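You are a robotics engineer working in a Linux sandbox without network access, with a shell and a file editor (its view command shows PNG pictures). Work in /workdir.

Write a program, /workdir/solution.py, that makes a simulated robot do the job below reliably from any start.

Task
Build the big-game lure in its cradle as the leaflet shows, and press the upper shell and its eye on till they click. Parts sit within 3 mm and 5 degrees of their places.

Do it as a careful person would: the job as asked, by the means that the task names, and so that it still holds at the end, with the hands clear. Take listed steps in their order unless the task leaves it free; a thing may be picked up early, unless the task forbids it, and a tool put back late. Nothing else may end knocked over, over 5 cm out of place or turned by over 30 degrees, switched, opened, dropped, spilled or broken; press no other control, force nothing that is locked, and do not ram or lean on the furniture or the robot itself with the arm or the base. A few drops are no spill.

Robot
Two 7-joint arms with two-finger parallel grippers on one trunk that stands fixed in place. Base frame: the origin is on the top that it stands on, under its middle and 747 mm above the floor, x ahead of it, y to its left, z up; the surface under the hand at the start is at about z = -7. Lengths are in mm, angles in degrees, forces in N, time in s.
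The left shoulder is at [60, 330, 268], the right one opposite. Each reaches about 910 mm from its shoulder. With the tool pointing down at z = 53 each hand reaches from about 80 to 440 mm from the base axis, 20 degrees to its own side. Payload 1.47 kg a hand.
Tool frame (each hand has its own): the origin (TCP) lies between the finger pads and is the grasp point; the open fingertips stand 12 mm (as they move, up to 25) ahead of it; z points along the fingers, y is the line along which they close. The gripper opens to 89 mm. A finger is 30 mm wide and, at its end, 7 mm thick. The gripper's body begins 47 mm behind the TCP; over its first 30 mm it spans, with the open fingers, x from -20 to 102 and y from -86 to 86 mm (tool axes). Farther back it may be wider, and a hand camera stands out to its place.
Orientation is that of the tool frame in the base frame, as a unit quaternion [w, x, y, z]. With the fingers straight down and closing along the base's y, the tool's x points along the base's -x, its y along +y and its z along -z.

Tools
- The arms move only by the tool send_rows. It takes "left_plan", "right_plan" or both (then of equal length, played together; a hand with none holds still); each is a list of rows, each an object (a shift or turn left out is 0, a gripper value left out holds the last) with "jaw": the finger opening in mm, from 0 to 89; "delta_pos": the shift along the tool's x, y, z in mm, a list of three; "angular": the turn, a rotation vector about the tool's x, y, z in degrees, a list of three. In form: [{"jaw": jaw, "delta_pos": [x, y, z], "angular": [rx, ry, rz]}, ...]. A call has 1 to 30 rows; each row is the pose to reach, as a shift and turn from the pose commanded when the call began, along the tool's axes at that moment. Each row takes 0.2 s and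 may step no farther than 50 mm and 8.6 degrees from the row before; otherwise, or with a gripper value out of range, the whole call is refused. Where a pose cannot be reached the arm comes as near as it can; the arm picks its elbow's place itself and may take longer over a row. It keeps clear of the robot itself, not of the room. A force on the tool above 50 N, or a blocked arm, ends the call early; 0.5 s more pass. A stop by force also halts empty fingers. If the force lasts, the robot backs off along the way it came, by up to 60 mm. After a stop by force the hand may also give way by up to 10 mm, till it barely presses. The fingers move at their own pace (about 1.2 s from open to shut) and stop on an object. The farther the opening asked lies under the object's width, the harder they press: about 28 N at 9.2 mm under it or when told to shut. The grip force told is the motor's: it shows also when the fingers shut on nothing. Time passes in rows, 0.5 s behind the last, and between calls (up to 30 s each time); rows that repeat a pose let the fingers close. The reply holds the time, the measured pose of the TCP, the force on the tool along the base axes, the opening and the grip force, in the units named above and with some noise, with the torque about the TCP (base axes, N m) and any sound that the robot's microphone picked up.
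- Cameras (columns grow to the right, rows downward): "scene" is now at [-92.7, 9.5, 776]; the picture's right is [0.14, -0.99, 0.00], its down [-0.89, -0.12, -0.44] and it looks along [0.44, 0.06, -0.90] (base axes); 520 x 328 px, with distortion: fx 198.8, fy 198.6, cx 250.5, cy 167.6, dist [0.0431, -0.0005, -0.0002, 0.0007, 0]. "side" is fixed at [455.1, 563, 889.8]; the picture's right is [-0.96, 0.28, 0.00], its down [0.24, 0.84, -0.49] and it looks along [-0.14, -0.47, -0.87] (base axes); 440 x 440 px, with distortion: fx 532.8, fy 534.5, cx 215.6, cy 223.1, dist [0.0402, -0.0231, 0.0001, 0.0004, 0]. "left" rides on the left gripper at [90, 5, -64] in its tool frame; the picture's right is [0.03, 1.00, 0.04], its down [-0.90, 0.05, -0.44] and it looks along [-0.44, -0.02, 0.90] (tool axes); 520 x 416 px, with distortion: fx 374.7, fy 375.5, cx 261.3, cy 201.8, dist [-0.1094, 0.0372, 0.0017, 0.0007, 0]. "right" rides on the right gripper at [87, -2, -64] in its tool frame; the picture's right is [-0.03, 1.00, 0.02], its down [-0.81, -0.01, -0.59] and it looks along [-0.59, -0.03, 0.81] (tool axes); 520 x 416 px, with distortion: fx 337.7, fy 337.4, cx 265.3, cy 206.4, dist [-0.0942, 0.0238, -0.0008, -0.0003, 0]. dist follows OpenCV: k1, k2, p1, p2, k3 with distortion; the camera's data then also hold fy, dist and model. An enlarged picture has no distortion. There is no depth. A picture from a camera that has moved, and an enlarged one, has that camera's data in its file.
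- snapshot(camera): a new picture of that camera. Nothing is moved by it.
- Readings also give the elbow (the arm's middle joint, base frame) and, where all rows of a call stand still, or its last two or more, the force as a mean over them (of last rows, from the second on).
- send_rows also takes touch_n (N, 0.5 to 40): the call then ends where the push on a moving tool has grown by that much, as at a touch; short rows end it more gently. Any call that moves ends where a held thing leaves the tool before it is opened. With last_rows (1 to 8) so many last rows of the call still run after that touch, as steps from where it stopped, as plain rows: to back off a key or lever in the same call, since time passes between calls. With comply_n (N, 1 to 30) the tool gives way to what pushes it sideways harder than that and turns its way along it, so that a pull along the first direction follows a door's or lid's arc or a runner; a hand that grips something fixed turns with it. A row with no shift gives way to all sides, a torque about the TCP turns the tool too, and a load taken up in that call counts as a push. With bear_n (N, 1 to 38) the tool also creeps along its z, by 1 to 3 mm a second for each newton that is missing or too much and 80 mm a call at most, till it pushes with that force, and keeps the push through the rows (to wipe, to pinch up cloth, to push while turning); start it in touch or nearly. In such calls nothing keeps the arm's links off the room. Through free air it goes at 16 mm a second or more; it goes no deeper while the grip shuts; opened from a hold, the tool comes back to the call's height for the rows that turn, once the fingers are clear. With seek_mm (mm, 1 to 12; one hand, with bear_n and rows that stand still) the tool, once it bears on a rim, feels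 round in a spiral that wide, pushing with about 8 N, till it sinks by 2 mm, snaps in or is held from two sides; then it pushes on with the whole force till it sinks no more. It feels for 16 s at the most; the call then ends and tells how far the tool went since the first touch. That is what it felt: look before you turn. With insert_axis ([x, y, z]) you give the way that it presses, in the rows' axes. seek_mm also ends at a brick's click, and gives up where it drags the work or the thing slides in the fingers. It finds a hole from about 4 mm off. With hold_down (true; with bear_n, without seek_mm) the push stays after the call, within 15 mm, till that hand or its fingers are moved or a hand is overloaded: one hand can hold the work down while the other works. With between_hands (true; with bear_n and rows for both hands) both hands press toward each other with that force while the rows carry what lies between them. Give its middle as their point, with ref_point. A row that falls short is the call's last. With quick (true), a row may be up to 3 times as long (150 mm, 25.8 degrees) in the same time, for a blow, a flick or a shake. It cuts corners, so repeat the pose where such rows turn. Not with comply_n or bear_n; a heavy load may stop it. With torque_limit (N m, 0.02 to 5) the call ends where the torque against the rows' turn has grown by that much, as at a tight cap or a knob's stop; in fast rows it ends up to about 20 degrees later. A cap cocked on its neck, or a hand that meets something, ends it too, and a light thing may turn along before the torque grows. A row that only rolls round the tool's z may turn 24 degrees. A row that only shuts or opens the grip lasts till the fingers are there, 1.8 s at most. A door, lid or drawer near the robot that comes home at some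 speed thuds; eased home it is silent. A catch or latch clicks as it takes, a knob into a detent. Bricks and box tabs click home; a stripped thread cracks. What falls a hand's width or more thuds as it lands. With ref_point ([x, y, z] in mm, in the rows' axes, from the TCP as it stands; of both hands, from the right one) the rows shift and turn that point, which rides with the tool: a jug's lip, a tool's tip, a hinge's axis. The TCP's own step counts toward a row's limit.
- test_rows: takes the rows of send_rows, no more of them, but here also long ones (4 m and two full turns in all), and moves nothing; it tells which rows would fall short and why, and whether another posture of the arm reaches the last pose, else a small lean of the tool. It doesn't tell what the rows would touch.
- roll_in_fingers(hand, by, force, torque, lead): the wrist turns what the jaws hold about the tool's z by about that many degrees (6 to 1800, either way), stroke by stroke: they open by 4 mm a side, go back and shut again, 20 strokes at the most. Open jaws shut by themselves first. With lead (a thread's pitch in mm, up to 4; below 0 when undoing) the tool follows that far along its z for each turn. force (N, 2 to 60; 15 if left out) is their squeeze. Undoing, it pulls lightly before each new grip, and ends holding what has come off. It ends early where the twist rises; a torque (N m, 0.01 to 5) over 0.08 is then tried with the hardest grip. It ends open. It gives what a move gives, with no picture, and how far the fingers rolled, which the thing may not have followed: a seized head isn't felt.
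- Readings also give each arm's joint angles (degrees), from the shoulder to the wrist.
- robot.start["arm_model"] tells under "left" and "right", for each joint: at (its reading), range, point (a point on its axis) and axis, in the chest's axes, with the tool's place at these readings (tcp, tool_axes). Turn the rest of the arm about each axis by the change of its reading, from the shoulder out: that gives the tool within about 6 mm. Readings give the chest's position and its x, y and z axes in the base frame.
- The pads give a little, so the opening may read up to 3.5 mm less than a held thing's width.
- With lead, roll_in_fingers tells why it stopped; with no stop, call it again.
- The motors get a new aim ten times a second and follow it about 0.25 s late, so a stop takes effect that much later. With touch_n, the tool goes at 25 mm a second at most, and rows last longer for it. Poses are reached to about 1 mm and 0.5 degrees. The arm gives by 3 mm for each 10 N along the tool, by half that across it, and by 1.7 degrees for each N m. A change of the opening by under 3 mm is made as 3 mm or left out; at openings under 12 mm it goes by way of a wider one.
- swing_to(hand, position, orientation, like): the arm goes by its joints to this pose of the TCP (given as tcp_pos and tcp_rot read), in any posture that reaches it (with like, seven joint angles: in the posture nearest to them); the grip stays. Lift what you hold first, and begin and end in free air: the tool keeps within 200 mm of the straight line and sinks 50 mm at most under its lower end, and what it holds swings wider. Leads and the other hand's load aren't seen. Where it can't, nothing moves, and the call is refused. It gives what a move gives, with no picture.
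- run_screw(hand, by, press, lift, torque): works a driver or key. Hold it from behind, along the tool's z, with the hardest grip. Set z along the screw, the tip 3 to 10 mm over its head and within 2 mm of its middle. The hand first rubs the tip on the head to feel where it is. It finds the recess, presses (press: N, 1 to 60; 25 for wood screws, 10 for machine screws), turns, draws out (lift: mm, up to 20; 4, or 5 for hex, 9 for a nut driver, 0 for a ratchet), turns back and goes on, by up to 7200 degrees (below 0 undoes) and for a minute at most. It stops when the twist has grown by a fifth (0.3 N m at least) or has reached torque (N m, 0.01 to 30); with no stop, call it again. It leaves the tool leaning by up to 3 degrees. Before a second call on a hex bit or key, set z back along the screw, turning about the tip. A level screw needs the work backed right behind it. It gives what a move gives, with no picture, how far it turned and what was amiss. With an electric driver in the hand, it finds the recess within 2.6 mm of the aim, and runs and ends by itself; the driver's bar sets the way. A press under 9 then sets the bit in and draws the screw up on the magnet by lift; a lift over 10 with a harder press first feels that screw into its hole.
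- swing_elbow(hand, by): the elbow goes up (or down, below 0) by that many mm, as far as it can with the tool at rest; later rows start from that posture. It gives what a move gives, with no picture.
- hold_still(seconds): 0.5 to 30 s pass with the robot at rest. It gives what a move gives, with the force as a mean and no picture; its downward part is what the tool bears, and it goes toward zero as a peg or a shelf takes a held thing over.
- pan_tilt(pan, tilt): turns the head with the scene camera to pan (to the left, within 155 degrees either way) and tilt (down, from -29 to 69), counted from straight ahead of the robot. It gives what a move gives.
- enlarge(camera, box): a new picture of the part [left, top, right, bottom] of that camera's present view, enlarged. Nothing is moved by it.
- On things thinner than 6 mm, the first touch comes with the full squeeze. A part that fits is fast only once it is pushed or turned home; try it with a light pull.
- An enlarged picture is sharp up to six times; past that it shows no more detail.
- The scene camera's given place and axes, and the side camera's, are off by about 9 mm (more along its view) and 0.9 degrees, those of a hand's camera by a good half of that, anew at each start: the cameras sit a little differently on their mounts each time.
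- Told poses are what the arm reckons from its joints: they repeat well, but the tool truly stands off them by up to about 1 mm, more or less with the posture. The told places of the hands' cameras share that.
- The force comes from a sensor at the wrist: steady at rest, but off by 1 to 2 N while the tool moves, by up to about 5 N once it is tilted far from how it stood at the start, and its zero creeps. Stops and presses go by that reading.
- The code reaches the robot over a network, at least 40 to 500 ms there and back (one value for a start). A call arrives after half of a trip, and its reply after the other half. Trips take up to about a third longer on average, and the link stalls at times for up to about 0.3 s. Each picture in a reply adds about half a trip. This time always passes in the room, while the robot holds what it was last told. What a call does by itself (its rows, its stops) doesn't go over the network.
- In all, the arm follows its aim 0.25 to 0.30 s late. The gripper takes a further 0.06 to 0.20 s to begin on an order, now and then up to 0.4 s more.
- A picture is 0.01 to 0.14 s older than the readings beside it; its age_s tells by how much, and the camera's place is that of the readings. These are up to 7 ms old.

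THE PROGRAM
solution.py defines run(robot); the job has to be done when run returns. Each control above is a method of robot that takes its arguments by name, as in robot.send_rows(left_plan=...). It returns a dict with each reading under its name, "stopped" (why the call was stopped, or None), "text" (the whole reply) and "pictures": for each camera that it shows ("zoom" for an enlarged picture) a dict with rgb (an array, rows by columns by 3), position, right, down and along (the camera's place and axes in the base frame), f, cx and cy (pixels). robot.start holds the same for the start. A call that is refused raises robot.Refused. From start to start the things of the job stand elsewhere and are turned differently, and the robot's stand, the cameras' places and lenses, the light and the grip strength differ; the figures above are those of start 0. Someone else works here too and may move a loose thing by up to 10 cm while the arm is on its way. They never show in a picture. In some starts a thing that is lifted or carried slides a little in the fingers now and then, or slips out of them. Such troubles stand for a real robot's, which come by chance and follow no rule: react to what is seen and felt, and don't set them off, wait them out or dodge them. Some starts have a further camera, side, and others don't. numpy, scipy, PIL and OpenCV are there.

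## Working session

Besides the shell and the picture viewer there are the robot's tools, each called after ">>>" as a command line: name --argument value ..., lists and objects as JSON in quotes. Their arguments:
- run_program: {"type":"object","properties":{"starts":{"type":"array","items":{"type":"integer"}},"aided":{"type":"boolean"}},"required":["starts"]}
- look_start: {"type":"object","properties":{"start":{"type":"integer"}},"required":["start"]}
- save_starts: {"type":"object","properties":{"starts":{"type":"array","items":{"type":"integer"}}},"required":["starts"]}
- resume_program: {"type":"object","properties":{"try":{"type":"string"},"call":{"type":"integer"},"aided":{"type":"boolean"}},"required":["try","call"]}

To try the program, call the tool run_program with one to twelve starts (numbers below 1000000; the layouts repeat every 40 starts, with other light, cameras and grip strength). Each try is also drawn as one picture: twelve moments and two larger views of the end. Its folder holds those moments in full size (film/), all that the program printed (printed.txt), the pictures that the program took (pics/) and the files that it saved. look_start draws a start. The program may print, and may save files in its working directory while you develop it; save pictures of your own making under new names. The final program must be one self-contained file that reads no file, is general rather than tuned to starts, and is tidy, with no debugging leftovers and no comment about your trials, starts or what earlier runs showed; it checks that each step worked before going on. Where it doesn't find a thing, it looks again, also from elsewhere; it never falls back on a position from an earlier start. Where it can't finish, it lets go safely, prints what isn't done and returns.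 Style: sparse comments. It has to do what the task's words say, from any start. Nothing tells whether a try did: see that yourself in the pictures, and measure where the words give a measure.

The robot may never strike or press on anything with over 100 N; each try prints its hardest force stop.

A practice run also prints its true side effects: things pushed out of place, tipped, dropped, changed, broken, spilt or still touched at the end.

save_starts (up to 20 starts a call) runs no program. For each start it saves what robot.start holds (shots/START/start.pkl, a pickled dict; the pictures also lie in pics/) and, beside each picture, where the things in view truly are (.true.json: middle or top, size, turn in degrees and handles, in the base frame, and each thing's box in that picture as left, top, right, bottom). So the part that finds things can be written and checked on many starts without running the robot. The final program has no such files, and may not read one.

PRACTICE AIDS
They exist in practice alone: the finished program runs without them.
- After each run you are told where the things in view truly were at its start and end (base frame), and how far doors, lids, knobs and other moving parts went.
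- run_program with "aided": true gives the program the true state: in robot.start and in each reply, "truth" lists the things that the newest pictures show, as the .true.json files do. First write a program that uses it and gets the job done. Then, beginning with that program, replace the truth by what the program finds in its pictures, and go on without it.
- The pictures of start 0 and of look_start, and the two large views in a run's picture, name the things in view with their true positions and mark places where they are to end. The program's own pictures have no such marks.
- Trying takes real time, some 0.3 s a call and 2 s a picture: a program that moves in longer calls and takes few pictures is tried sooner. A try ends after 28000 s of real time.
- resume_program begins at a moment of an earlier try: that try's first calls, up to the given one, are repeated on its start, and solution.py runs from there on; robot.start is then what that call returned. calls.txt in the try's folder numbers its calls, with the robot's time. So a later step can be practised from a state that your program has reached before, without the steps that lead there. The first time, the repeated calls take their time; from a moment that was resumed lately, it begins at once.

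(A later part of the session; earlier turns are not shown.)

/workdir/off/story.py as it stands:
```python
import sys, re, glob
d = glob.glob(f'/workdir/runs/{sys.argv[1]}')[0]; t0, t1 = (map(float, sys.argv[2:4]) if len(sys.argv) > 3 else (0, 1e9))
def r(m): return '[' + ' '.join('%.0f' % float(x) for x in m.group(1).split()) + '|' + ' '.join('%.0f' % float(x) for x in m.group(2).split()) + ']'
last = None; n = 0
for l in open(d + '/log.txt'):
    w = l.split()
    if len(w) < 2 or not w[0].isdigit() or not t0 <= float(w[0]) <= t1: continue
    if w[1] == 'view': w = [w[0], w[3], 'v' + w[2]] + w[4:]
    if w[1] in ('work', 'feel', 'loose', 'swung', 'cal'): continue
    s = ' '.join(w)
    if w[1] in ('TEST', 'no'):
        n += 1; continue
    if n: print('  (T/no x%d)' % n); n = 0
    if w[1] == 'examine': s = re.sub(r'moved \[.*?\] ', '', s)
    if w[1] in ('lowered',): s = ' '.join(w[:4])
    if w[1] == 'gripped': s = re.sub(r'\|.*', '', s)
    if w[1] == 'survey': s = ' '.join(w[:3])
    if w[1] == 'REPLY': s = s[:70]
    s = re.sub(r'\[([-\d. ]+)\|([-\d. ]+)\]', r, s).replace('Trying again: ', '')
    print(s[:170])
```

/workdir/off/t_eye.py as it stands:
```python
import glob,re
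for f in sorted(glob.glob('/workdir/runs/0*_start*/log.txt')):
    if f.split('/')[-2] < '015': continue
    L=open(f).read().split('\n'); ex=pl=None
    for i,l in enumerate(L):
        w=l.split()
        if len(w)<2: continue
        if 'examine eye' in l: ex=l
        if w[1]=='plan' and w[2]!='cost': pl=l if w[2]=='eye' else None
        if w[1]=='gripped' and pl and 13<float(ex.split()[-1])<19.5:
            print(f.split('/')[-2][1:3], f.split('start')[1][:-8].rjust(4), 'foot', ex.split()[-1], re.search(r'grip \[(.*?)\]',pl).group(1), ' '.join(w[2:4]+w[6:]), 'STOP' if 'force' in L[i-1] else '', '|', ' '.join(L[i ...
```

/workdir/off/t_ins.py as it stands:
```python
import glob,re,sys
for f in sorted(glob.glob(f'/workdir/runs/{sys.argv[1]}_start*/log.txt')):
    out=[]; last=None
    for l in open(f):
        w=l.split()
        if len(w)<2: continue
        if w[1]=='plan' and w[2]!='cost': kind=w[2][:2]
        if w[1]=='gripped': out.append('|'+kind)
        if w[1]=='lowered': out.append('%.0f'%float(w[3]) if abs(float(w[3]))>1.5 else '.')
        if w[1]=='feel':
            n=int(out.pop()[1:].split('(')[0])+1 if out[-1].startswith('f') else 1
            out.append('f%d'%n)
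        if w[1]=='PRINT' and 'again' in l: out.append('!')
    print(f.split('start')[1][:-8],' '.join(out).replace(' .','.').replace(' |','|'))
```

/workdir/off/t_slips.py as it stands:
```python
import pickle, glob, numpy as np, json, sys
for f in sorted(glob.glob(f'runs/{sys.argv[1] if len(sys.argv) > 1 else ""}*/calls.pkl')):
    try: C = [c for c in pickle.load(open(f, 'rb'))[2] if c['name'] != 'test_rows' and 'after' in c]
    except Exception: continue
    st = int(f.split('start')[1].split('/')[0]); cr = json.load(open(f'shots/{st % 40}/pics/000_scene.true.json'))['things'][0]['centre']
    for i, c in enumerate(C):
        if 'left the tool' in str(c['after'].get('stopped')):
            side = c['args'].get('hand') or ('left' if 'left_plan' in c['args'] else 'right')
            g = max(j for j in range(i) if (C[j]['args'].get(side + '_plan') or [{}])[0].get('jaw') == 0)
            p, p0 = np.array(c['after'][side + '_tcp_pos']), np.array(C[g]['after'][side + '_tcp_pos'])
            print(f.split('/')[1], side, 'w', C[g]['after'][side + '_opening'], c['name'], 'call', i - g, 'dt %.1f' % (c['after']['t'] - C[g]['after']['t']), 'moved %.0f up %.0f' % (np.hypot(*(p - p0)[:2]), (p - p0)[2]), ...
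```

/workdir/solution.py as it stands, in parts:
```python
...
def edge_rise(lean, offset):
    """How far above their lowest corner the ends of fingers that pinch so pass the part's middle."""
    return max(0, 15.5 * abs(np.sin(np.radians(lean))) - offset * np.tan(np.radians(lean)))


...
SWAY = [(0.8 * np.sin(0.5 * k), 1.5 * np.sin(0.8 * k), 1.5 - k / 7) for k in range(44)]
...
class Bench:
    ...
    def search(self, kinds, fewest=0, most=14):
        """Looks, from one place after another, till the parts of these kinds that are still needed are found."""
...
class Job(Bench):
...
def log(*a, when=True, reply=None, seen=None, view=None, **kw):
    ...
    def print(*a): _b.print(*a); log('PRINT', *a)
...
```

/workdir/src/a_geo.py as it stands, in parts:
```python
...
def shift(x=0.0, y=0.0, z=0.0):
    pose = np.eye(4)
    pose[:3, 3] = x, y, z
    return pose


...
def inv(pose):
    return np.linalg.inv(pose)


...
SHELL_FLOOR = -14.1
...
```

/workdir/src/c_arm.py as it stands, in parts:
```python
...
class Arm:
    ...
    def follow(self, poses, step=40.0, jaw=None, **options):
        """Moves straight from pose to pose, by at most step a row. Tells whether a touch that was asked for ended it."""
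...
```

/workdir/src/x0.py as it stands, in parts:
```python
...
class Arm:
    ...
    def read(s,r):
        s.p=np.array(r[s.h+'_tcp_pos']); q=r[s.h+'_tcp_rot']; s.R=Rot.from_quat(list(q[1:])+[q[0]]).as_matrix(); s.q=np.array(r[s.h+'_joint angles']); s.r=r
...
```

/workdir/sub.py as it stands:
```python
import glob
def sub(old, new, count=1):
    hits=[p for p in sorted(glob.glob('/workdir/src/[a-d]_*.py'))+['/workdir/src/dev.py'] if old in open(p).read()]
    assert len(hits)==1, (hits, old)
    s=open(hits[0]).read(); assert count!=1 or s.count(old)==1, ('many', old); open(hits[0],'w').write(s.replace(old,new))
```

>>> run_program --starts '[1030,1037,1039,1004,1006,1007,1035,1032]'

```text
start 1030: the program ran to its end; ended at 768 s after 512 calls; force stops 0; side effects: none; picture: runs/025_start1030/film.png
truly, at the start (base frame, mm): lure cradle middle [301.0, 3.0, 10.0], turned 15.0 degrees; lower lure shell middle [396.0, 335.0, 17.0], turned -80.0 degrees; brass weight middle [304.0, -366.0, 16.0], turned 119.0 degrees; brass weight middle [279.0, -325.0, 16.0], turned 31.0 degrees; brass weight middle [391.0, -177.0, 16.0], turned -57.0 degrees; lure rattle middle [297.0, -283.0, 16.0], turned -59.0 degrees; lure rattle middle [259.0, -203.0, 16.0], turned -9.0 degrees; hook hanger middle [213.0, -276.0, 6.0], turned 169.0 degrees; hook hanger middle [219.0, -235.0, 6.0], turned -136.0 degrees; hook hanger middle [386.0, -231.0, 15.0], turned -127.0 degrees; diving lip middle [360.0, -318.0, 20.0], turned -98.0 degrees; upper lure shell middle [290.0, 399.0, 15.0], turned -94.0 degrees; lure eye middle [266.0, -356.0, 15.0], turned -70.0 degrees; orange t-shirt middle [377.0, -563.0, 27.0], its own corners (two of the hem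, then the upper outer ends) [[381.0, -642.0, -3.0], [373.0, -570.0, -3.0], [476.0, -515.0, -3.0], [300.0, -617.0, -3.0]], the middle of its top edge [401.0, -480.0, 0.0], 21% lying open; lure leaflet middle [587.0, 25.0, 128.0], turned -98.0 degrees; lure fittings board middle [319.0, -273.0, 5.0], turned -88.0 degrees
truly, at the end (base frame, mm): lure cradle middle [301.0, 3.0, 10.0], turned 15.0 degrees; lower lure shell middle [300.0, 11.0, 26.0], turned 15.0 degrees; brass weight middle [280.0, -4.0, 29.0], turned 130.0 degrees; brass weight middle [302.0, 0.0, 29.0], turned 90.0 degrees; brass weight middle [257.0, -7.0, 29.0], turned -30.0 degrees; lure rattle middle [310.0, 26.0, 29.0], turned -15.0 degrees; lure rattle middle [338.0, 30.0, 29.0], turned -26.0 degrees; hook hanger middle [209.0, -13.0, 28.0], turned -164.0 degrees; hook hanger middle [332.0, -5.0, 28.0], turned -74.0 degrees; hook hanger middle [392.0, 35.0, 28.0], turned 15.0 degrees; diving lip middle [378.0, 7.0, 30.0], turned -36.0 degrees; upper lure shell middle [300.0, 11.0, 40.0], turned 15.0 degrees; lure eye middle [372.0, 32.0, 49.0], turned -10.0 degrees; orange t-shirt middle [377.0, -563.0, 27.0], its own corners (two of the hem, then the upper outer ends) [[381.0, -642.0, -3.0], [373.0, -570.0, -3.0], [476.0, -515.0, -3.0], [300.0, -617.0, -3.0]], the middle of its top edge [401.0, -480.0, 0.0], 21% lying open; lure body board middle [337.0, 332.0, 0.0], turned -85.0 degrees; folded orange t-shirt middle [102.0, -547.0, 27.0], turned -89.0 degrees
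The lure is built.

start 1037: the program ran to its end; ended at 801 s after 538 calls; force stops 0; side effects: none; picture: runs/025_start1037/film.png
truly, at the start (base frame, mm): lure cradle middle [261.0, -76.0, 15.0], turned -91.0 degrees; lower lure shell middle [204.0, 202.0, 19.0], turned -15.0 degrees; brass weight middle [368.0, -298.0, 20.0], turned -34.0 degrees; brass weight middle [272.0, -334.0, 20.0], turned -12.0 degrees; brass weight middle [251.0, -320.0, 20.0], turned 19.0 degrees; lure rattle middle [396.0, -353.0, 20.0], turned -116.0 degrees; lure rattle middle [337.0, -488.0, 20.0], turned -11.0 degrees; hook hanger middle [223.0, -433.0, 19.0], turned 170.0 degrees; hook hanger middle [218.0, -491.0, 10.0], turned -177.0 degrees; hook hanger middle [288.0, -393.0, 19.0], turned -81.0 degrees; diving lip middle [374.0, -453.0, 24.0], turned -109.0 degrees; upper lure shell middle [373.0, 207.0, 18.0], turned 107.0 degrees; lure eye middle [248.0, -457.0, 19.0], turned -99.0 degrees; lure leaflet middle [594.0, -25.0, 131.0], turned -88.0 degrees; folded orange t-shirt middle [90.0, -647.0, 30.0], turned -91.0 degrees; folded orange t-shirt middle [100.0, -644.0, 9.0], turned -94.0 degrees
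truly, at the end (base frame, mm): lure cradle middle [261.0, -76.0, 15.0], turned -91.0 degrees; lower lure shell middle [270.0, -77.0, 31.0], turned -91.0 degrees; brass weight middle [264.0, -26.0, 35.0], turned 16.0 degrees; brass weight middle [260.0, -51.0, 35.0], turned -83.0 degrees; brass weight middle [257.0, -75.0, 35.0], turned -76.0 degrees; lure rattle middle [279.0, -121.0, 35.0], turned -43.0 degrees; lure rattle middle [282.0, -92.0, 35.0], turned -7.0 degrees; hook hanger middle [272.0, 25.0, 34.0], turned 90.0 degrees; hook hanger middle [245.0, -104.0, 34.0], turned 179.0 degrees; hook hanger middle [268.0, -179.0, 34.0], turned -91.0 degrees; diving lip middle [244.0, -157.0, 35.0], turned -141.0 degrees; upper lure shell middle [270.0, -77.0, 46.0], turned -91.0 degrees; lure eye middle [272.0, -157.0, 57.0], turned 130.0 degrees; lure fittings board middle [315.0, -385.0, 8.0], turned -99.0 degrees; lure body board middle [323.0, 214.0, 3.0], turned -80.0 degrees; orange t-shirt middle [365.0, -670.0, 30.0], its own corners (two of the hem, then the upper outer ends) [[367.0, -750.0, 0.0], [360.0, -677.0, 0.0], [465.0, -625.0, 0.0], [286.0, -722.0, 0.0]], the middle of its top edge [390.0, -588.0, 3.0], 21% lying open
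The lure is built.

start 1039: the program ran to its end; ended at 795 s after 575 calls; force stops 1, the hardest at 50 N; side effects: none; picture: runs/025_start1039/film.png
truly, at the start (base frame, mm): lure cradle middle [271.0, 52.0, 8.0], turned -8.0 degrees; lower lure shell middle [411.0, 267.0, 14.0], turned -97.0 degrees; brass weight middle [219.0, -276.0, 15.0], turned -30.0 degrees; brass weight middle [328.0, -273.0, 15.0], turned -94.0 degrees; brass weight middle [199.0, -308.0, 6.0], turned 90.0 degrees; lure rattle middle [275.0, -287.0, 15.0], turned -166.0 degrees; lure rattle middle [371.0, -340.0, 15.0], turned 49.0 degrees; hook hanger middle [283.0, -256.0, 14.0], turned -170.0 degrees; hook hanger middle [221.0, -198.0, 4.0], turned 88.0 degrees; hook hanger middle [282.0, -403.0, 14.0], turned -35.0 degrees; diving lip middle [347.0, -372.0, 19.0], turned -91.0 degrees; upper lure shell middle [291.0, 253.0, 12.0], turned -72.0 degrees; lure eye middle [238.0, -398.0, 14.0], turned -91.0 degrees; lure leaflet middle [547.0, -117.0, 126.0], turned -102.0 degrees; lure fittings board middle [293.0, -322.0, 3.0], turned -91.0 degrees; orange t-shirt middle [323.0, -588.0, 25.0], its own corners (two of the hem, then the upper outer ends) [[319.0, -667.0, -5.0], [318.0, -595.0, -5.0], [426.0, -551.0, -6.0], [240.0, -634.0, -6.0]], the middle of its top edge [354.0, -508.0, -2.0], 21% lying open
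truly, at the end (base frame, mm): lure cradle middle [271.0, 52.0, 8.0], turned -8.0 degrees; lower lure shell middle [271.0, 61.0, 24.0], turned -7.0 degrees; brass weight middle [245.0, 55.0, 27.0], turned 82.0 degrees; brass weight middle [223.0, 61.0, 27.0], turned -35.0 degrees; brass weight middle [268.0, 50.0, 27.0], turned -138.0 degrees; lure rattle middle [313.0, 65.0, 27.0], turned -59.0 degrees; lure rattle middle [285.0, 72.0, 27.0], turned -111.0 degrees; hook hanger middle [366.0, 49.0, 26.0], turned -7.0 degrees; hook hanger middle [176.0, 73.0, 26.0], turned 173.0 degrees; hook hanger middle [294.0, 35.0, 26.0], turned -98.0 degrees; diving lip middle [344.0, 27.0, 28.0], turned -56.0 degrees; upper lure shell middle [271.0, 61.0, 38.0], turned -7.0 degrees; lure eye middle [346.0, 55.0, 48.0], turned -58.0 degrees; orange t-shirt middle [323.0, -588.0, 25.0], its own corners (two of the hem, then the upper outer ends) [[319.0, -667.0, -5.0], [318.0, -595.0, -5.0], [426.0, -551.0, -6.0], [240.0, -634.0, -6.0]], the middle of its top edge [354.0, -508.0, -2.0], 21% lying open; lure fittings board middle [292.0, -323.0, 3.0], turned -91.0 degrees; lure body board middle [364.0, 266.0, -2.0], turned -75.0 degrees
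Trying again: the fingers missed the eye.
The lure is built.

start 1004: the program ran to its end; ended at 957 s after 558 calls; force stops 0; side effects: none; picture: runs/025_start1004/film.png
truly, at the start (base frame, mm): lure cradle middle [266.0, -196.0, 15.0], turned 105.0 degrees; lower lure shell middle [164.0, 161.0, 19.0], turned 126.0 degrees; brass weight middle [425.0, -451.0, 20.0], turned -44.0 degrees; brass weight middle [309.0, -407.0, 20.0], turned -106.0 degrees; brass weight middle [311.0, -368.0, 20.0], turned -100.0 degrees; lure rattle middle [395.0, -356.0, 20.0], turned 33.0 degrees; lure rattle middle [350.0, -392.0, 23.0], turned 167.0 degrees; hook hanger middle [436.0, -526.0, 19.0], turned 9.0 degrees; hook hanger middle [269.0, -489.0, 11.0], turned 108.0 degrees; hook hanger middle [375.0, -454.0, 19.0], turned -168.0 degrees; diving lip middle [408.0, -515.0, 24.0], turned -85.0 degrees; upper lure shell middle [319.0, 118.0, 18.0], turned 96.0 degrees; lure eye middle [324.0, -542.0, 18.0], turned -79.0 degrees; lure leaflet middle [581.0, -129.0, 131.0], turned -85.0 degrees; lure fittings board middle [359.0, -455.0, 7.0], turned -79.0 degrees; lure body board middle [265.0, 112.0, 2.0], turned -84.0 degrees
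truly, at the end (base frame, mm): lure cradle middle [266.0, -196.0, 15.0], turned 105.0 degrees; lower lure shell middle [259.0, -199.0, 32.0], turned 105.0 degrees; brass weight middle [273.0, -197.0, 36.0], turned 65.0 degrees; brass weight middle [277.0, -223.0, 36.0], turned 6.0 degrees; brass weight middle [280.0, -248.0, 36.0], turned -65.0 degrees; lure rattle middle [237.0, -157.0, 36.0], turned 120.0 degrees; lure rattle middle [243.0, -188.0, 36.0], turned -170.0 degrees; hook hanger middle [287.0, -303.0, 35.0], turned -77.0 degrees; hook hanger middle [232.0, -95.0, 35.0], turned 105.0 degrees; hook hanger middle [277.0, -163.0, 35.0], turned 15.0 degrees; diving lip middle [264.0, -109.0, 37.0], turned 54.0 degrees; upper lure shell middle [259.0, -199.0, 49.0], turned 105.0 degrees; lure eye middle [234.0, -118.0, 59.0], turned 13.0 degrees; lure fittings board middle [359.0, -455.0, 7.0], turned -79.0 degrees; folded orange t-shirt middle [188.0, -758.0, 29.0], turned -80.0 degrees; folded orange t-shirt middle [198.0, -752.0, 8.0], turned -83.0 degrees
Trying again: the part slipped out of the fingers.
The lure is built.

start 1006: the program ran to its end; ended at 809 s after 552 calls; force stops 0; side effects: none; picture: runs/025_start1006/film.png
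truly, at the start (base frame, mm): lure cradle middle [255.0, -73.0, 7.0], turned -173.0 degrees; lower lure shell middle [241.0, 259.0, 13.0], turned 81.0 degrees; brass weight middle [215.0, -216.0, 4.0], turned 50.0 degrees; brass weight middle [220.0, -284.0, 4.0], turned -52.0 degrees; brass weight middle [344.0, -223.0, 14.0], turned 78.0 degrees; lure rattle middle [266.0, -194.0, 14.0], turned -101.0 degrees; lure rattle middle [345.0, -202.0, 14.0], turned -16.0 degrees; hook hanger middle [389.0, -409.0, 12.0], turned -38.0 degrees; hook hanger middle [297.0, -367.0, 12.0], turned -79.0 degrees; hook hanger middle [408.0, -309.0, 12.0], turned 6.0 degrees; diving lip middle [372.0, -358.0, 17.0], turned -95.0 degrees; upper lure shell middle [352.0, 259.0, 11.0], turned -95.0 degrees; lure eye middle [259.0, -378.0, 13.0], turned -95.0 degrees; lure leaflet middle [580.0, 48.0, 125.0], turned -82.0 degrees; lure fittings board middle [322.0, -299.0, 2.0], turned -95.0 degrees; orange t-shirt middle [399.0, -577.0, 24.0], its own corners (two of the hem, then the upper outer ends) [[409.0, -656.0, -7.0], [395.0, -585.0, -7.0], [494.0, -522.0, -7.0], [326.0, -637.0, -7.0]], the middle of its top edge [416.0, -493.0, -3.0], 21% lying open
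truly, at the end (base frame, mm): lure cradle middle [255.0, -73.0, 7.0], turned -173.0 degrees; lower lure shell middle [256.0, -80.0, 23.0], turned -172.0 degrees; brass weight middle [280.0, -67.0, 26.0], turned -168.0 degrees; brass weight middle [257.0, -68.0, 26.0], turned -28.0 degrees; brass weight middle [303.0, -67.0, 26.0], turned 36.0 degrees; lure rattle middle [217.0, -95.0, 26.0], turned -127.0 degrees; lure rattle middle [245.0, -94.0, 26.0], turned 14.0 degrees; hook hanger middle [227.0, -61.0, 25.0], turned 99.0 degrees; hook hanger middle [161.0, -93.0, 25.0], turned -172.0 degrees; hook hanger middle [352.0, -67.0, 25.0], turned 7.0 degrees; diving lip middle [178.0, -66.0, 27.0], turned 135.0 degrees; upper lure shell middle [256.0, -80.0, 37.0], turned -172.0 degrees; lure eye middle [181.0, -93.0, 47.0], turned 93.0 degrees; lure body board middle [307.0, 263.0, -4.0], turned -86.0 degrees; orange t-shirt middle [399.0, -577.0, 24.0], its own corners (two of the hem, then the upper outer ends) [[409.0, -656.0, -7.0], [395.0, -585.0, -7.0], [494.0, -522.0, -7.0], [326.0, -637.0, -7.0]], the middle of its top edge [416.0, -493.0, -3.0], 21% lying open; folded orange t-shirt middle [123.0, -583.0, 23.0], turned -85.0 degrees
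Trying again: the fingers missed the eye.
The lure is built.

start 1007: the program ran to its end; ended at 1072 s after 620 calls; force stops 0; side effects: none; picture: runs/025_start1007/film.png
truly, at the start (base frame, mm): lure cradle middle [282.0, -155.0, 16.0], turned -22.0 degrees; lower lure shell middle [210.0, 175.0, 22.0], turned -75.0 degrees; brass weight middle [506.0, -508.0, 23.0], turned 160.0 degrees; brass weight middle [428.0, -527.0, 23.0], turned -93.0 degrees; brass weight middle [334.0, -350.0, 23.0], turned -102.0 degrees; lure rattle middle [496.0, -438.0, 23.0], turned 128.0 degrees; lure rattle middle [366.0, -434.0, 23.0], turned -165.0 degrees; hook hanger middle [319.0, -416.0, 12.0], turned 12.0 degrees; hook hanger middle [458.0, -355.0, 21.0], turned 119.0 degrees; hook hanger middle [440.0, -473.0, 21.0], turned -109.0 degrees; diving lip middle [464.0, -456.0, 26.0], turned -82.0 degrees; upper lure shell middle [329.0, 193.0, 20.0], turned 141.0 degrees; lure eye middle [377.0, -526.0, 22.0], turned -72.0 degrees; lure leaflet middle [595.0, -74.0, 132.0], turned -74.0 degrees; lure fittings board middle [409.0, -431.0, 10.0], turned -72.0 degrees; orange t-shirt middle [538.0, -677.0, 31.0], its own corners (two of the hem, then the upper outer ends) [[561.0, -753.0, 1.0], [535.0, -685.0, 1.0], [622.0, -607.0, 0.0], [476.0, -749.0, 0.0]], the middle of its top edge [540.0, -591.0, 4.0], 21% lying open
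truly, at the end (base frame, mm): lure cradle middle [282.0, -155.0, 16.0], turned -22.0 degrees; lower lure shell middle [285.0, -147.0, 33.0], turned -23.0 degrees; brass weight middle [278.0, -159.0, 36.0], turned -149.0 degrees; brass weight middle [256.0, -147.0, 36.0], turned -99.0 degrees; brass weight middle [235.0, -134.0, 36.0], turned -58.0 degrees; lure rattle middle [303.0, -141.0, 36.0], turned 174.0 degrees; lure rattle middle [331.0, -156.0, 36.0], turned -162.0 degrees; hook hanger middle [302.0, -182.0, 35.0], turned -113.0 degrees; hook hanger middle [381.0, -188.0, 35.0], turned -23.0 degrees; hook hanger middle [188.0, -107.0, 35.0], turned 157.0 degrees; diving lip middle [352.0, -204.0, 37.0], turned -72.0 degrees; upper lure shell middle [285.0, -147.0, 48.0], turned -23.0 degrees; lure eye middle [362.0, -176.0, 59.0], turned -16.0 degrees; folded orange t-shirt middle [267.0, -730.0, 31.0], turned -75.0 degrees; lure fittings board middle [409.0, -431.0, 10.0], turned -72.0 degrees; lure body board middle [265.0, 185.0, 4.0], turned -75.0 degrees
Trying again: the part slipped out of the fingers.
The lure is built.

start 1035: the program ran to its end; ended at 1006 s after 662 calls; force stops 0; side effects: none; picture: runs/025_start1035/film.png
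truly, at the start (base frame, mm): lure cradle middle [258.0, -1.0, 16.0], turned -41.0 degrees; lower lure shell middle [307.0, 252.0, 21.0], turned -77.0 degrees; brass weight middle [330.0, -223.0, 16.0], turned 115.0 degrees; brass weight middle [383.0, -210.0, 22.0], turned 103.0 degrees; brass weight middle [259.0, -341.0, 22.0], turned 143.0 degrees; lure rattle middle [402.0, -297.0, 7.0], turned 84.0 degrees; lure rattle middle [399.0, -266.0, 8.0], turned 78.0 degrees; hook hanger middle [285.0, -167.0, 21.0], turned 86.0 degrees; hook hanger middle [383.0, -237.0, 21.0], turned 30.0 degrees; hook hanger middle [238.0, -258.0, 21.0], turned -147.0 degrees; diving lip middle [330.0, -314.0, 26.0], turned -96.0 degrees; upper lure shell middle [383.0, 275.0, 19.0], turned 86.0 degrees; lure eye middle [235.0, -328.0, 21.0], turned -99.0 degrees; orange t-shirt middle [333.0, -554.0, 31.0], its own corners (two of the hem, then the upper outer ends) [[330.0, -633.0, 1.0], [328.0, -561.0, 0.0], [436.0, -515.0, 0.0], [251.0, -601.0, 0.0]], the middle of its top edge [364.0, -473.0, 4.0], 21% lying open; lure leaflet middle [602.0, 72.0, 132.0], turned -93.0 degrees; lure fittings board middle [299.0, -265.0, 10.0], turned -99.0 degrees
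truly, at the end (base frame, mm): lure cradle middle [258.0, -1.0, 16.0], turned -41.0 degrees; lower lure shell middle [265.0, 5.0, 33.0], turned -41.0 degrees; brass weight middle [255.0, -3.0, 37.0], turned -118.0 degrees; brass weight middle [221.0, 35.0, 37.0], turned 138.0 degrees; brass weight middle [237.0, 15.0, 37.0], turned 53.0 degrees; lure rattle middle [285.0, 6.0, 37.0], turned -67.0 degrees; lure rattle middle [307.0, -17.0, 37.0], turned -148.0 degrees; hook hanger middle [346.0, -65.0, 36.0], turned -40.0 degrees; hook hanger middle [270.0, -34.0, 36.0], turned -132.0 degrees; hook hanger middle [185.0, 75.0, 36.0], turned 139.0 degrees; diving lip middle [311.0, -71.0, 38.0], turned -91.0 degrees; upper lure shell middle [265.0, 5.0, 49.0], turned -41.0 degrees; lure eye middle [331.0, -48.0, 60.0], turned -69.0 degrees; orange t-shirt middle [333.0, -554.0, 31.0], its own corners (two of the hem, then the upper outer ends) [[330.0, -633.0, 1.0], [328.0, -561.0, 0.0], [436.0, -515.0, 0.0], [251.0, -601.0, 0.0]], the middle of its top edge [364.0, -473.0, 4.0], 21% lying open; lure body board middle [359.0, 270.0, 3.0], turned -77.0 degrees; lure fittings board middle [299.0, -265.0, 10.0], turned -99.0 degrees
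Trying again: the part slipped out of the fingers.
The lure is built.

start 1032: the program ran to its end; ended at 812 s after 533 calls; force stops 0; side effects: none; picture: runs/025_start1032/film.png
truly, at the start (base frame, mm): lure cradle middle [249.0, -112.0, 11.0], turned -19.0 degrees; lower lure shell middle [358.0, 181.0, 17.0], turned -104.0 degrees; brass weight middle [210.0, -302.0, 8.0], turned -69.0 degrees; brass weight middle [303.0, -498.0, 17.0], turned 172.0 degrees; brass weight middle [146.0, -481.0, 8.0], turned 46.0 degrees; lure rattle middle [244.0, -462.0, 17.0], turned -118.0 degrees; lure rattle middle [192.0, -358.0, 18.0], turned -13.0 degrees; hook hanger middle [279.0, -532.0, 7.0], turned -91.0 degrees; hook hanger middle [152.0, -412.0, 7.0], turned 76.0 degrees; hook hanger middle [219.0, -526.0, 7.0], turned -54.0 degrees; diving lip middle [279.0, -463.0, 21.0], turned -103.0 degrees; upper lure shell middle [230.0, 192.0, 15.0], turned -91.0 degrees; lure eye middle [185.0, -486.0, 15.0], turned -92.0 degrees; lure leaflet middle [547.0, -69.0, 127.0], turned -90.0 degrees; folded orange t-shirt middle [6.0, -661.0, 26.0], turned -95.0 degrees; folded orange t-shirt middle [17.0, -658.0, 4.0], turned -97.0 degrees
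truly, at the end (base frame, mm): lure cradle middle [249.0, -112.0, 11.0], turned -19.0 degrees; lower lure shell middle [254.0, -104.0, 28.0], turned -20.0 degrees; brass weight middle [248.0, -116.0, 32.0], turned 46.0 degrees; brass weight middle [203.0, -94.0, 32.0], turned -93.0 degrees; brass weight middle [225.0, -105.0, 32.0], turned 74.0 degrees; lure rattle middle [273.0, -96.0, 32.0], turned -25.0 degrees; lure rattle middle [301.0, -109.0, 32.0], turned 136.0 degrees; hook hanger middle [273.0, -138.0, 31.0], turned -110.0 degrees; hook hanger middle [154.0, -68.0, 31.0], turned 160.0 degrees; hook hanger middle [354.0, -140.0, 31.0], turned -19.0 degrees; diving lip middle [324.0, -157.0, 33.0], turned -71.0 degrees; upper lure shell middle [254.0, -104.0, 44.0], turned -20.0 degrees; lure eye middle [334.0, -129.0, 55.0], turned -37.0 degrees; lure fittings board middle [243.0, -411.0, 4.0], turned -92.0 degrees; lure body board middle [303.0, 205.0, -1.0], turned -90.0 degrees; orange t-shirt middle [280.0, -701.0, 26.0], its own corners (two of the hem, then the upper outer ends) [[276.0, -780.0, -4.0], [275.0, -708.0, -4.0], [382.0, -662.0, -5.0], [198.0, -748.0, -5.0]], the middle of its top edge [310.0, -620.0, -1.0], 21% lying open
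The lure is built.
```

```bash
cd /workdir; python3 off/t_ins.py 025; grep -h swayed runs/025_*/log.txt; python3 off/t_eye.py | grep "^25"; for s in 1039 1006; do awk '/plan eye/{f=1} f' runs/025_start$s/log.txt | grep "examine\|gripped\|PRINT\|REPLY" | cut -c1-150; done; grep -c "blocked\|leant" runs/025_*/log.txt | tr '\n' ' '
```

```text
1004 |lo.|we.|we.|we.|ra.|ra.|ha 8 f3 2 f1.|ha 3 f2.|ha !|ha 8 f2 3 f3.|li -2|up.|ey.
1006 |lo.|we.|we.|we.|ra.|ra 10 f3.|ha.|ha 4 f1.|ha 8 f3 2 f3.|li.|up.|ey !|ey.
1007 |lo.|we.|we.|we !|we.|we.|ra.|ra.|ha.|ha.|ha 3 f11 4 f11 3 f11|li.|up.|ey.
1030 |lo.|we.|we 9 f1.|we.|ra 10 f3.|ra 10 f4.|ha.|ha 9 f1 3 f1.|ha.|li.|up.|ey 2
1032 |lo.|we.|we.|we.|ra.|ra 10 f1.|ha 9 f4.|ha.|ha.|li 15 f13.|up 2|ey.
1035 |lo.|we.|we.|we !|we.|we.|ra.|ra.|ra.|ra.|ha 8 f1.|ha.|ha 2 f2.|li.|up 10 f18.|ey 2
1037 |lo.|we.|we.|we.|ra.|ra.|ha.|ha 8 f6 3 f2 2 f3.|ha 8 f3 3 f1.|li.|up.|ey 2
1039 |lo.|we.|we.|we.|ra.|ra 9 f4.|ha 8 f4.|ha 8 f2.|ha 2 f1.|li 9 f1.|up 9 f6.|ey !|ey.
863 swayed False -4.76 [ 0.2  0.6 -0.4]
682 swayed False -4.71 [ 0.1 -0.6  0.2]
975 swayed False -4.62 [-0.6 -0.4 -0.2]
676 swayed False -4.73 [ 0.4  0.2 -0.2]
725 swayed False -4.60 [-0.1  0.3 -0.2]
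873 swayed True -3.43 [0.7 0.7 2. ]
919 swayed False -4.43 [-0.5  0.1 -0.5]
716 swayed False -4.63 [-0.3  0.5 -1.2]
672 swayed False -4.26 [ 0.  -1.3  3. ]
25 1004 foot 16.28 0.00 0.00 25.48|180.0 0.0 0.0 15.20 15.25 off [-0.12 -0.33 0.13|-0.2 -0.2 -0.0] [ 0. 0.1 -0.2]  | held eye 0.87 [0.31 0.32 0.36]
25 1006 foot 17.80 -4.33 0.00 27.77|180.0 -10.0 0.0 0.00 13.66 off [-1.18 1.01 -2.94|0.0 0.0 -0.1] [ 1.4 -0.2 6.1]  | PRINT Trying again: the fingers missed
25 1006 foot 17.42 4.33 0.00 27.77|180.0 10.0 0.0 13.10 13.66 off [-0.44 0.42 -0.37|0.2 -0.1 0.1] [ 0.5 0.6 -0.3]  | held eye 0.89 [-0.45 0.25 -0.47]
25 1007 foot 18.34 0.00 0.00 25.48|180.0 0.0 0.0 14.80 14.79 off [-0.12 -0.24 0.09|-0.0 -0.1 -0.2] [0.9 0.7 0.8]  | held eye 0.89 [ 0.42 -0.18
25 1030 foot 16.26 -4.33 0.00 27.76|180.0 -10.0 0.0 13.30 13.38 off [0.11 -0.25 -0.01|0.2 0.1 -0.2] [ 0.4 -0.1 -0.1]  | held eye 0.92 [-0.28 0.39 -0.26]
25 1032 foot 16.19 -4.34 0.00 27.79|180.0 -10.0 0.0 14.80 15.02 off [-0.32 -0.07 0.13|-0.2 0.0 0.0] [0.4 0.5 0.3]  | held eye 0.94 [-0.04 0.12 0.02]
25 1035 foot 17.96 4.34 0.00 27.79|180.0 10.0 0.0 14.80 15.12 off [-0.10 0.27 0.59|-0.2 0.0 -0.0] [-0.7 0. 0.1]  | held eye 0.90 [-0.28 0.62 -0.26]
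25 1037 foot 16.52 -4.34 0.00 27.78|180.0 -10.0 0.0 14.40 14.39 off [-0.21 -0.59 0.29|0.0 -0.2 0.3] [ 0.2 -0.3 0.9]  | held eye 0.89 [-0.08 0.04 -0.
25 1039 foot 17.81 4.33 0.00 27.77|180.0 10.0 0.0 0.00 13.57 off [1.60 0.10 -2.93|0.2 0.1 -0.4] [1.6 0.2 7.4]  | PRINT Trying again: the fingers missed
25 1039 foot 17.48 -2.46 0.00 29.25|180.0 20.0 0.0 13.60 13.57 off [-0.37 -0.03 0.07|0.2 0.2 -0.0] [ 0.8 -0.5 0.4]  | held eye 0.86 [0.04 0.58 0.06]
713   view 79 examine eye 0.98 [238.22 -396.82 10.58|0.2 0.2 -8.2] moved [ 0.14  1.07 -0.61] foot 17.07
717   view 80 examine eye 0.90 [238.08 -398.18 11.36|-0.2 -0.6 -12.2] moved [-0.19 -1.32  0.78] foot 17.81
727 gripped 0.00 13.57 from 29.57 off [1.60 0.10 -2.93|0.2 0.1 -0.4] [1.6 0.2 7.4]
729 PRINT Trying again: the fingers missed the eye.
744   view 82 examine eye 0.98 [237.43 -397.28 10.07|0.0 0.2 -3.8] moved [ 4.75 -0.25  5.22] foot 16.58
748   view 83 examine eye 0.92 [237.37 -398.59 11.02|-0.1 -0.5 -11.8] moved [-0.1  -1.3   0.94] foot 17.48
758 gripped 13.60 13.57 from 29.57 off [-0.37 -0.03 0.07|0.2 0.2 -0.0] [ 0.8 -0.5  0.4]
788 REPLY {'heard': 'snap'}
795 PRINT The lure is built.
716   view 76 examine eye 0.92 [259.20 -378.49 8.86|0.8 -0.9 7.0] moved [-0.3  -0.42 -1.1 ] foot 16.38
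721   view 77 examine eye 0.89 [259.86 -378.29 10.19|0.4 0.2 6.6] moved [0.73 0.24 1.33] foot 17.80
736 gripped 0.00 13.66 from 29.66 off [-1.18 1.01 -2.94|0.0 0.0 -0.1] [ 1.4 -0.2  6.1]
738 PRINT Trying again: the fingers missed the eye.
760   view 79 examine eye 0.97 [260.70 -378.23 9.23|-0.3 -0.1 4.3] moved [ 3.36 -1.49  4.2 ] foot 16.86
763   view 80 examine eye 0.93 [260.46 -378.08 9.84|-0.3 -0.6 11.6] moved [-0.28  0.14  0.61] foot 17.42
774 gripped 13.10 13.66 from 29.66 off [-0.44 0.42 -0.37|0.2 -0.1 0.1] [ 0.5  0.6 -0.3]
802 REPLY {'heard': 'snap'}
809 PRINT The lure is built.
runs/025_start1004/log.txt:0 runs/025_start1006/log.txt:0 runs/025_start1007/log.txt:0 runs/025_start1030/log.txt:0 runs/025_start1032/log.txt:0 runs/025_start1035/log.txt:0 runs/025_start1037/log.txt:0 runs/025_start1039/log.txt:0 
```

```bash
cd /workdir && grep -B3 -A3 "passed its limit" runs/025_start1039/log.txt | cut -c1-220; python3 off/story.py 025_start1007 | grep -A22 "plan hanger at -91" | grep -v "T/no\|swing refused" | head -22 | cut -c1-150; python3 off/t_slips.py 2>&1 | tail -32 | cut -c1-140
```

```text
91   view 2 survey [ 282.52 -214.99] 75
91 loose [('eye', 235, -407, 8), ('wei', 198, -308, 5), ('wei', 328, -275, 13), ('rat', 274, -289, 13), ('wei', 218, -278, 13), ('han', 273, -400, 11), ('han', 220, -209, 2), ('rat', 371, -343, 12), ('lip', 346, -376, 16
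145   view 3 find_work 0.91
175 REPLY {'stopped': 'stopped in row 16 (left hand): the force on the tool passed its limit at 50 N (the readings are from after the stop); the commanded pose is now the measured one'}
175 calibrated [-0.74 -3.85 -3.96|-0.6 0.3 -0.2] [272.90 60.31 13.13|0.0 0.0 -8.1] 0.94 0.49
183   view 4 survey [282.9  335.31] 20
183 loose [('upp', 291, 255, 11), ('low', 411, 269, 11), ('eye', 235, -407, 8), ('wei', 198, -308, 5), ('wei', 328, -275, 13), ('rat', 274, -289, 13), ('wei', 218, -278, 13), ('han', 273, -400, 11), ('han', 220, -209, 2)
720 plan hanger at -91 mm right 0.97 tool [434 -466 46|-180 -0 40] grip [-6 0 41|180 0 0] put [202 -114 64|180 0 157]
730 examine v56 hanger 0.77 [443 -463 8|-0 0 -108] foot 8.26
735 examine v57 hanger 0.74 [443 -463 9|0 0 -108] foot 9.40
735 plan hanger at -91 mm right 4.20 tool [437 -466 51|180 -0 27] grip [4 -4 41|180 0 135] put [194 -106 64|180 0 -68]
748 gripped 11.20 11.30 from 17.30 off [0.18 -0.10 -0.15
757 held hange 0.85 [ 0.69 -0.2 0.7 ] [0.04 0.24 0.17] y -0.20
762 held hange 0.83 [ 0. -0.04 -0.01] [0.28 0.12 0.06] y -0.24
768 lowered True 3.14
789 held hange 0.87 [-0.1 0.09 -0.02] [-0.47 -0.94 0.12] y -0.15
794 held hange 0.83 [-0.02 -0.05 -0.01] [ 0.37 0.18 -0.01] y -0.21
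800 lowered True 3.51
821 held hange 0.87 [-0.07 0.05 0. ] [-0.56 -0.84 0.17] y -0.15
827 held hange 0.83 [-0. -0.02 -0.01] [0.29 0.14 0. ] y -0.17
832 lowered True 2.91
853 CHECK v65 hanger at -91 mm 0.61 0.64 [0.22 0.31 0.02]
853 plan lip right 1.06 tool [463 -456 53|180 7 98] grip [29 -0 27|180 0 180] put [350 -207 65|180 0 107]
861 examine v66 lip 0.80 [459 -432 21|0 -7 -82] foot 7.45
866 examine v67 lip 0.70 [460 -431 23|-0 -7 -83] foot 9.48
866 plan lip right 1.11 tool [464 -456 54|-180 7 97] grip [29 -0 27|180 0 180] put [350 -207 65|180 0 107]
880 gripped 3.20 2.84 from 18.84 off [0.04 0.52 -0.07
886 held lip 0.58 [0.52 0.03 0.42] [ 0.04 -0.11 0.09] y 0.03
892 held lip 0.65 [ 0.55 -0.04 0.41] [0.06 0.34 0.13] y -0.01
016_start6 right w 0.0 send_rows call 62 dt 466.5 moved 146 up -77 to cradle 309
019_start2 right w 10.4 send_rows call 1 dt 1.6 moved 0 up 49 to cradle 372
019_start33 left w 54.0 send_rows call 1 dt 1.7 moved 1 up 40 to cradle 287
019_start33 left w 12.3 send_rows call 1 dt 1.9 moved 0 up 56 to cradle 117
019_start33 right w 15.6 send_rows call 2 dt 5.8 moved 258 up 66 to cradle 154
019_start35 right w 3.1 send_rows call 2 dt 4.6 moved 160 up 67 to cradle 164
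020_start18 right w 0.0 send_rows call 1 dt 0.9 moved 0 up 17 to cradle 210
020_start18 right w 13.1 send_rows call 26 dt 30.9 moved 281 up 50 to cradle 83
020_start30 right w 2.1 send_rows call 12 dt 50.7 moved 8 up -2 to cradle 301
020_start8 left w 53.6 send_rows call 2 dt 7.1 moved 336 up 119 to cradle 140
020_start8 left w 54.7 send_rows call 4 dt 10.0 moved 123 up 57 to cradle 18
020_start8 right w 33.2 send_rows call 2 dt 4.3 moved 134 up 56 to cradle 71
020_start8 right w 14.0 send_rows call 2 dt 6.0 moved 105 up 60 to cradle 272
021_start11 left w 53.5 send_rows call 1 dt 2.3 moved 0 up 65 to cradle 287
021_start32 right w 13.2 send_rows call 1 dt 2.2 moved 0 up 67 to cradle 390
022_start123 right w 12.2 send_rows call 1 dt 2.6 moved 1 up 67 to cradle 356
022_start123 right w 2.9 swing_to call 2 dt 6.4 moved 182 up 67 to cradle 160
022_start123 right w 2.9 send_rows call 1 dt 2.3 moved 1 up 56 to cradle 114
022_start123 right w 2.9 send_rows call 1 dt 1.7 moved 1 up 45 to cradle 117
022_start123 right w 13.4 send_rows call 2 dt 6.4 moved 236 up 59 to cradle 109
022_start158 right w 15.5 send_rows call 1 dt 2.5 moved 1 up 77 to cradle 204
023_start164 right w 16.3 send_rows call 1 dt 1.2 moved 3 up 21 to cradle 84
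023_start179 right w 50.5 send_rows call 2 dt 5.8 moved 205 up 85 to cradle 144
023_start179 right w 50.5 send_rows call 5 dt 10.3 moved 361 up 94 to cradle 117
023_start215 right w 11.6 send_rows call 2 dt 5.3 moved 216 up 66 to cradle 122
023_start215 right w 3.2 send_rows call 1 dt 1.5 moved 0 up 45 to cradle 332
023_start215 left w 3.2 send_rows call 1 dt 1.6 moved 0 up 52 to cradle 129
023_start215 right w 14.8 swing_to call 2 dt 5.5 moved 192 up 58 to cradle 202
023_start229 right w 2.7 send_rows call 1 dt 1.9 moved 1 up 53 to cradle 337
025_start1004 right w 0.0 send_rows call 160 dt 583.1 moved 203 up 19 to cradle 201
025_start1007 right w 0.0 send_rows call 75 dt 326.7 moved 423 up 8 to cradle 418
025_start1035 right w 0.0 send_rows call 77 dt 292.3 moved 236 up -10 to cradle 232
```

```bash
cd /workdir && PYTHONPATH=. python3 - <<'E'
from sub import sub
sub('''    else:
        yaws = range(-180, 180, 15) if kind == "hanger" else [0]
        spots = [(abs(yaw) / 180 + (abs(yaw) > 95), 0, 0.5 if kind == "eye" else 2 - SHELL_FLOOR * scale, yaw) for yaw in yaws]
        offsets = (0, -6, 6, -11, 11)
    grips = []
''','''    elif kind == "eye":
        spots, offsets = [(0, 0, -0.8, 0), (1, 0, 0.4, 0)], (0, -6, 6, -11, 11)
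    else:
        yaws, offsets = range(-180, 180, 15) if kind == "hanger" else [0], (0, -6, 6, -11, 11)
        spots = [(abs(yaw) / 180 + (abs(yaw) > 95), 0, 2 - SHELL_FLOOR * scale, yaw) for yaw in yaws]
    grips, most_rise = [], 1.7 if kind == "eye" else 3
''')
sub('''edge_rise(lean, offset) < 3 and''','''edge_rise(lean, offset) < most_rise and''')
sub('''        touched = arm.follow([frame @ shift(*offset) @ inv(frame) @ tool for offset in SWAY], 3, touch_n=5)
        log('swayed', touched, arm.aim''','''        arm.follow([frame @ shift(*offset) @ inv(frame) @ tool for offset in SWAY], 3, touch_n=5)
        log('swayed', arm.aim''')
E
cat > final.sh <<'E'
#!/bin/bash
cd /workdir; cat src/a_geo.py src/b_vision.py src/c_arm.py src/d_*.py | grep -v '^\s*log(' > solution.py; python3 off/lint.py
E
chmod +x final.sh; cat > off/lint.py <<'E'
import ast, re, builtins, symtable
s = open('/workdir/solution.py').read(); tree = ast.parse(s); L = s.split('\n')
print(len(L), 'lines; longest', max(map(len, L)), '; over 120:', [i + 1 for i, l in enumerate(L) if len(l) > 120])
loads = {n.id for n in ast.walk(tree) if isinstance(n, ast.Name) and isinstance(n.ctx, ast.Load)}
attrs = {n.attr for n in ast.walk(tree) if isinstance(n, ast.Attribute) and isinstance(n.ctx, ast.Load)}
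top = symtable.symtable(s, 'x', 'exec'); G = {x.get_name() for x in top.get_symbols() if x.is_assigned() or x.is_imported()}
print('unused globals', G - loads)
def walk(t):
    for x in t.get_symbols():
        if x.is_global() and x.get_name() not in G and not hasattr(builtins, x.get_name()): print('undefined', x.get_name(), t.get_name())
    for c in t.get_children(): walk(c)
walk(top)
for c in ast.walk(tree):
    if isinstance(c, ast.ClassDef):
        print(c.name, 'unused', [f.name for f in c.body if isinstance(f, ast.FunctionDef) and f.name not in attrs and f.name[0] != '_'], end='; ')
    if isinstance(c, ast.FunctionDef):
        names = [n for n in ast.walk(c) if isinstance(n, ast.Name)]
        un = ({n.id for n in names if isinstance(n.ctx, ast.Store)} | {a.arg for a in c.args.args}) - {n.id for n in names if isinstance(n.ctx, ast.Load)} - {'_', 'self'}
        if un: print('\nunused in', c.name, un)
print('\nunused attrs', {n.attr for n in ast.walk(tree) if isinstance(n, ast.Attribute) and isinstance(n.ctx, ast.Store)} - attrs)
print([ (i + 1, l.strip()) for i, l in enumerate(L) if re.search(r'\blog\(|open\(|truth|print\(', l) and 'np.log' not in l])
E
./final.sh; sed -n 1,112p solution.py
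```

```text
2126 lines; longest 129 ; over 120: [409, 427, 636, 958, 1079, 1211, 1383, 1406, 1583, 1674, 1838, 1858, 1890, 2017, 2034]
unused globals {'run'}
Solid unused []; Shape unused []; View unused []; Part unused []; Trouble unused []; Arm unused []; Room unused []; Bench unused []; Cornered unused []; Lost unused []; Job unused []; 
unused in press {'before'}

unused attrs set()
[(2078, 'print(f"Trying again: {trouble}.")'), (2116, 'print(f"Giving up: {trouble}.")'), (2121, 'print(f"Not done: {\', \'.join(undone)}." if undone else "The lure is built.")')]
"""Builds the big-game lure in its cradle. Lengths in mm, angles in degrees, poses as 4x4 matrices."""
from collections import namedtuple
from contextlib import suppress
from itertools import cycle, islice, product

import cv2
import numpy as np
from scipy.interpolate import CubicSpline
from scipy.spatial import ConvexHull, KDTree
from scipy.spatial.transform import Rotation

UP = np.array([0.0, 0.0, 1.0])
NOTHING = np.zeros((0, 3))


# ---------------------------------------------------------------- poses

def shift(x=0.0, y=0.0, z=0.0):
    pose = np.eye(4)
    pose[:3, 3] = x, y, z
    return pose


def turn(x=0.0, y=0.0, z=0.0):
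    pose = np.eye(4)
    pose[:3, :3] = cv2.Rodrigues(np.radians([x, y, z]))[0]
    return pose


def inv(pose):
    return np.linalg.inv(pose)


def apply(pose, points):
    return np.asarray(points, float) @ pose[:3, :3].T + pose[:3, 3]


def norm(v):
    return np.linalg.norm(v, axis=-1)


def unit(v):
    return v / (norm(v)[..., None] + 1e-12)


def wrap(angle):
    return (angle + 180) % 360 - 180


def heading(v):
    return np.degrees(np.arctan2(v[..., 1], v[..., 0]))


def angle_between(a, b):
    return np.degrees(np.arccos(np.clip((unit(a) * unit(b)).sum(-1), -1, 1)))


def rotvec(pose):
    return Rotation.from_matrix(pose[:3, :3]).as_rotvec(degrees=True)


def nudged(pose, twist, pivot):
    """The pose turned by twist[3:] about the pivot and shifted by twist[:3]."""
    return shift(*(pivot + twist[:3])) @ turn(*twist[3:]) @ shift(*-pivot) @ pose


def round_about(pose, step=10):
    return [pose @ turn(z=yaw) for yaw in range(0, 360, step)]


def levelled(pose):
    return shift(*pose[:3, 3]) @ turn(z=heading(pose[:3, 0]))


def facing_down(yaw, lean=0.0):
    """Tool orientation with the camera on the side of yaw; a positive lean raises the camera."""
    return turn(z=yaw) @ turn(x=180) @ turn(y=lean)


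# ---------------------------------------------------------------- shapes, at nominal size

SHELL_HEIGHT = 17.0
SHELL_FLOOR = -14.1
LURE_HALVES = (105.0, 27.75)
CRADLE_HEIGHT = 20.0
CRADLE_TOP = np.array([(-135, -71), (135, 54)])
BOARD_HEIGHT = 9.0
STUD = (80.0, 3.0)
# x, half width and wall thickness along the lure's outline
OUTLINE = [(105, 0, 3.1), (103.7, 4.85, 3.0), (98.9, 10.1, 2.85), (89.5, 15.8, 2.85), (73.9, 21.55, 3.0),
           (53.2, 25.97, 3.15), (28.6, 27.75, 3.15), (-1, 27.15, 3.1), (-35.4, 23.8, 2.85),
           (-69.9, 17.86, 2.45), (-91.5, 13.3, 2.45), (-100.7, 9.7, 2.85), (-104.1, 5.3, 3.2), (-105, 0, 3.2)]
# height and inset of a shell's wall
DOME = [(0, 0), (6, 0.03), (10, 0.34), (13, 0.96), (15, 2.6), (16.4, 4.2), (17, 6.4)]
# radius, length, chamfer
CYLINDERS = {"weight": (6.5, 26.0, 1.0), "rattle": (8.0, 26.0, 1.2), "hanger": (5.5, 23.5, 1.0)}
# kind, x, y and yaw of the sockets, in the leaflet's order
SOCKETS = [("weight", -50, -7, 0), ("weight", -26, -10.5, 0), ("weight", -2, -12.5, 0),
           ("rattle", 14, 12.5, 0), ("rattle", 44, 10, 0),
           ("hanger", 91, 0, 0), ("hanger", 28, -13.8, -90), ("hanger", -91, 0, 180)]
LIP_SLOT = shift(70.06, -13.15) @ turn(z=-50.2)
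ROUND = ("weight", "rattle", "eye")
BRIGHT, DARK = 1, -1


def circle(radius, x=0.0, y=0.0, z=0.0, count=48):
    a = np.linspace(0, 2 * np.pi, count + 1)
    return np.c_[x + radius * np.cos(a), y + radius * np.sin(a), np.full(count + 1, float(z))]


def lathe(profile, x=0.0, y=0.0, count=48):
    return np.concatenate([circle(radius, x, y, z, count)[1:] for radius, z in profile])
```

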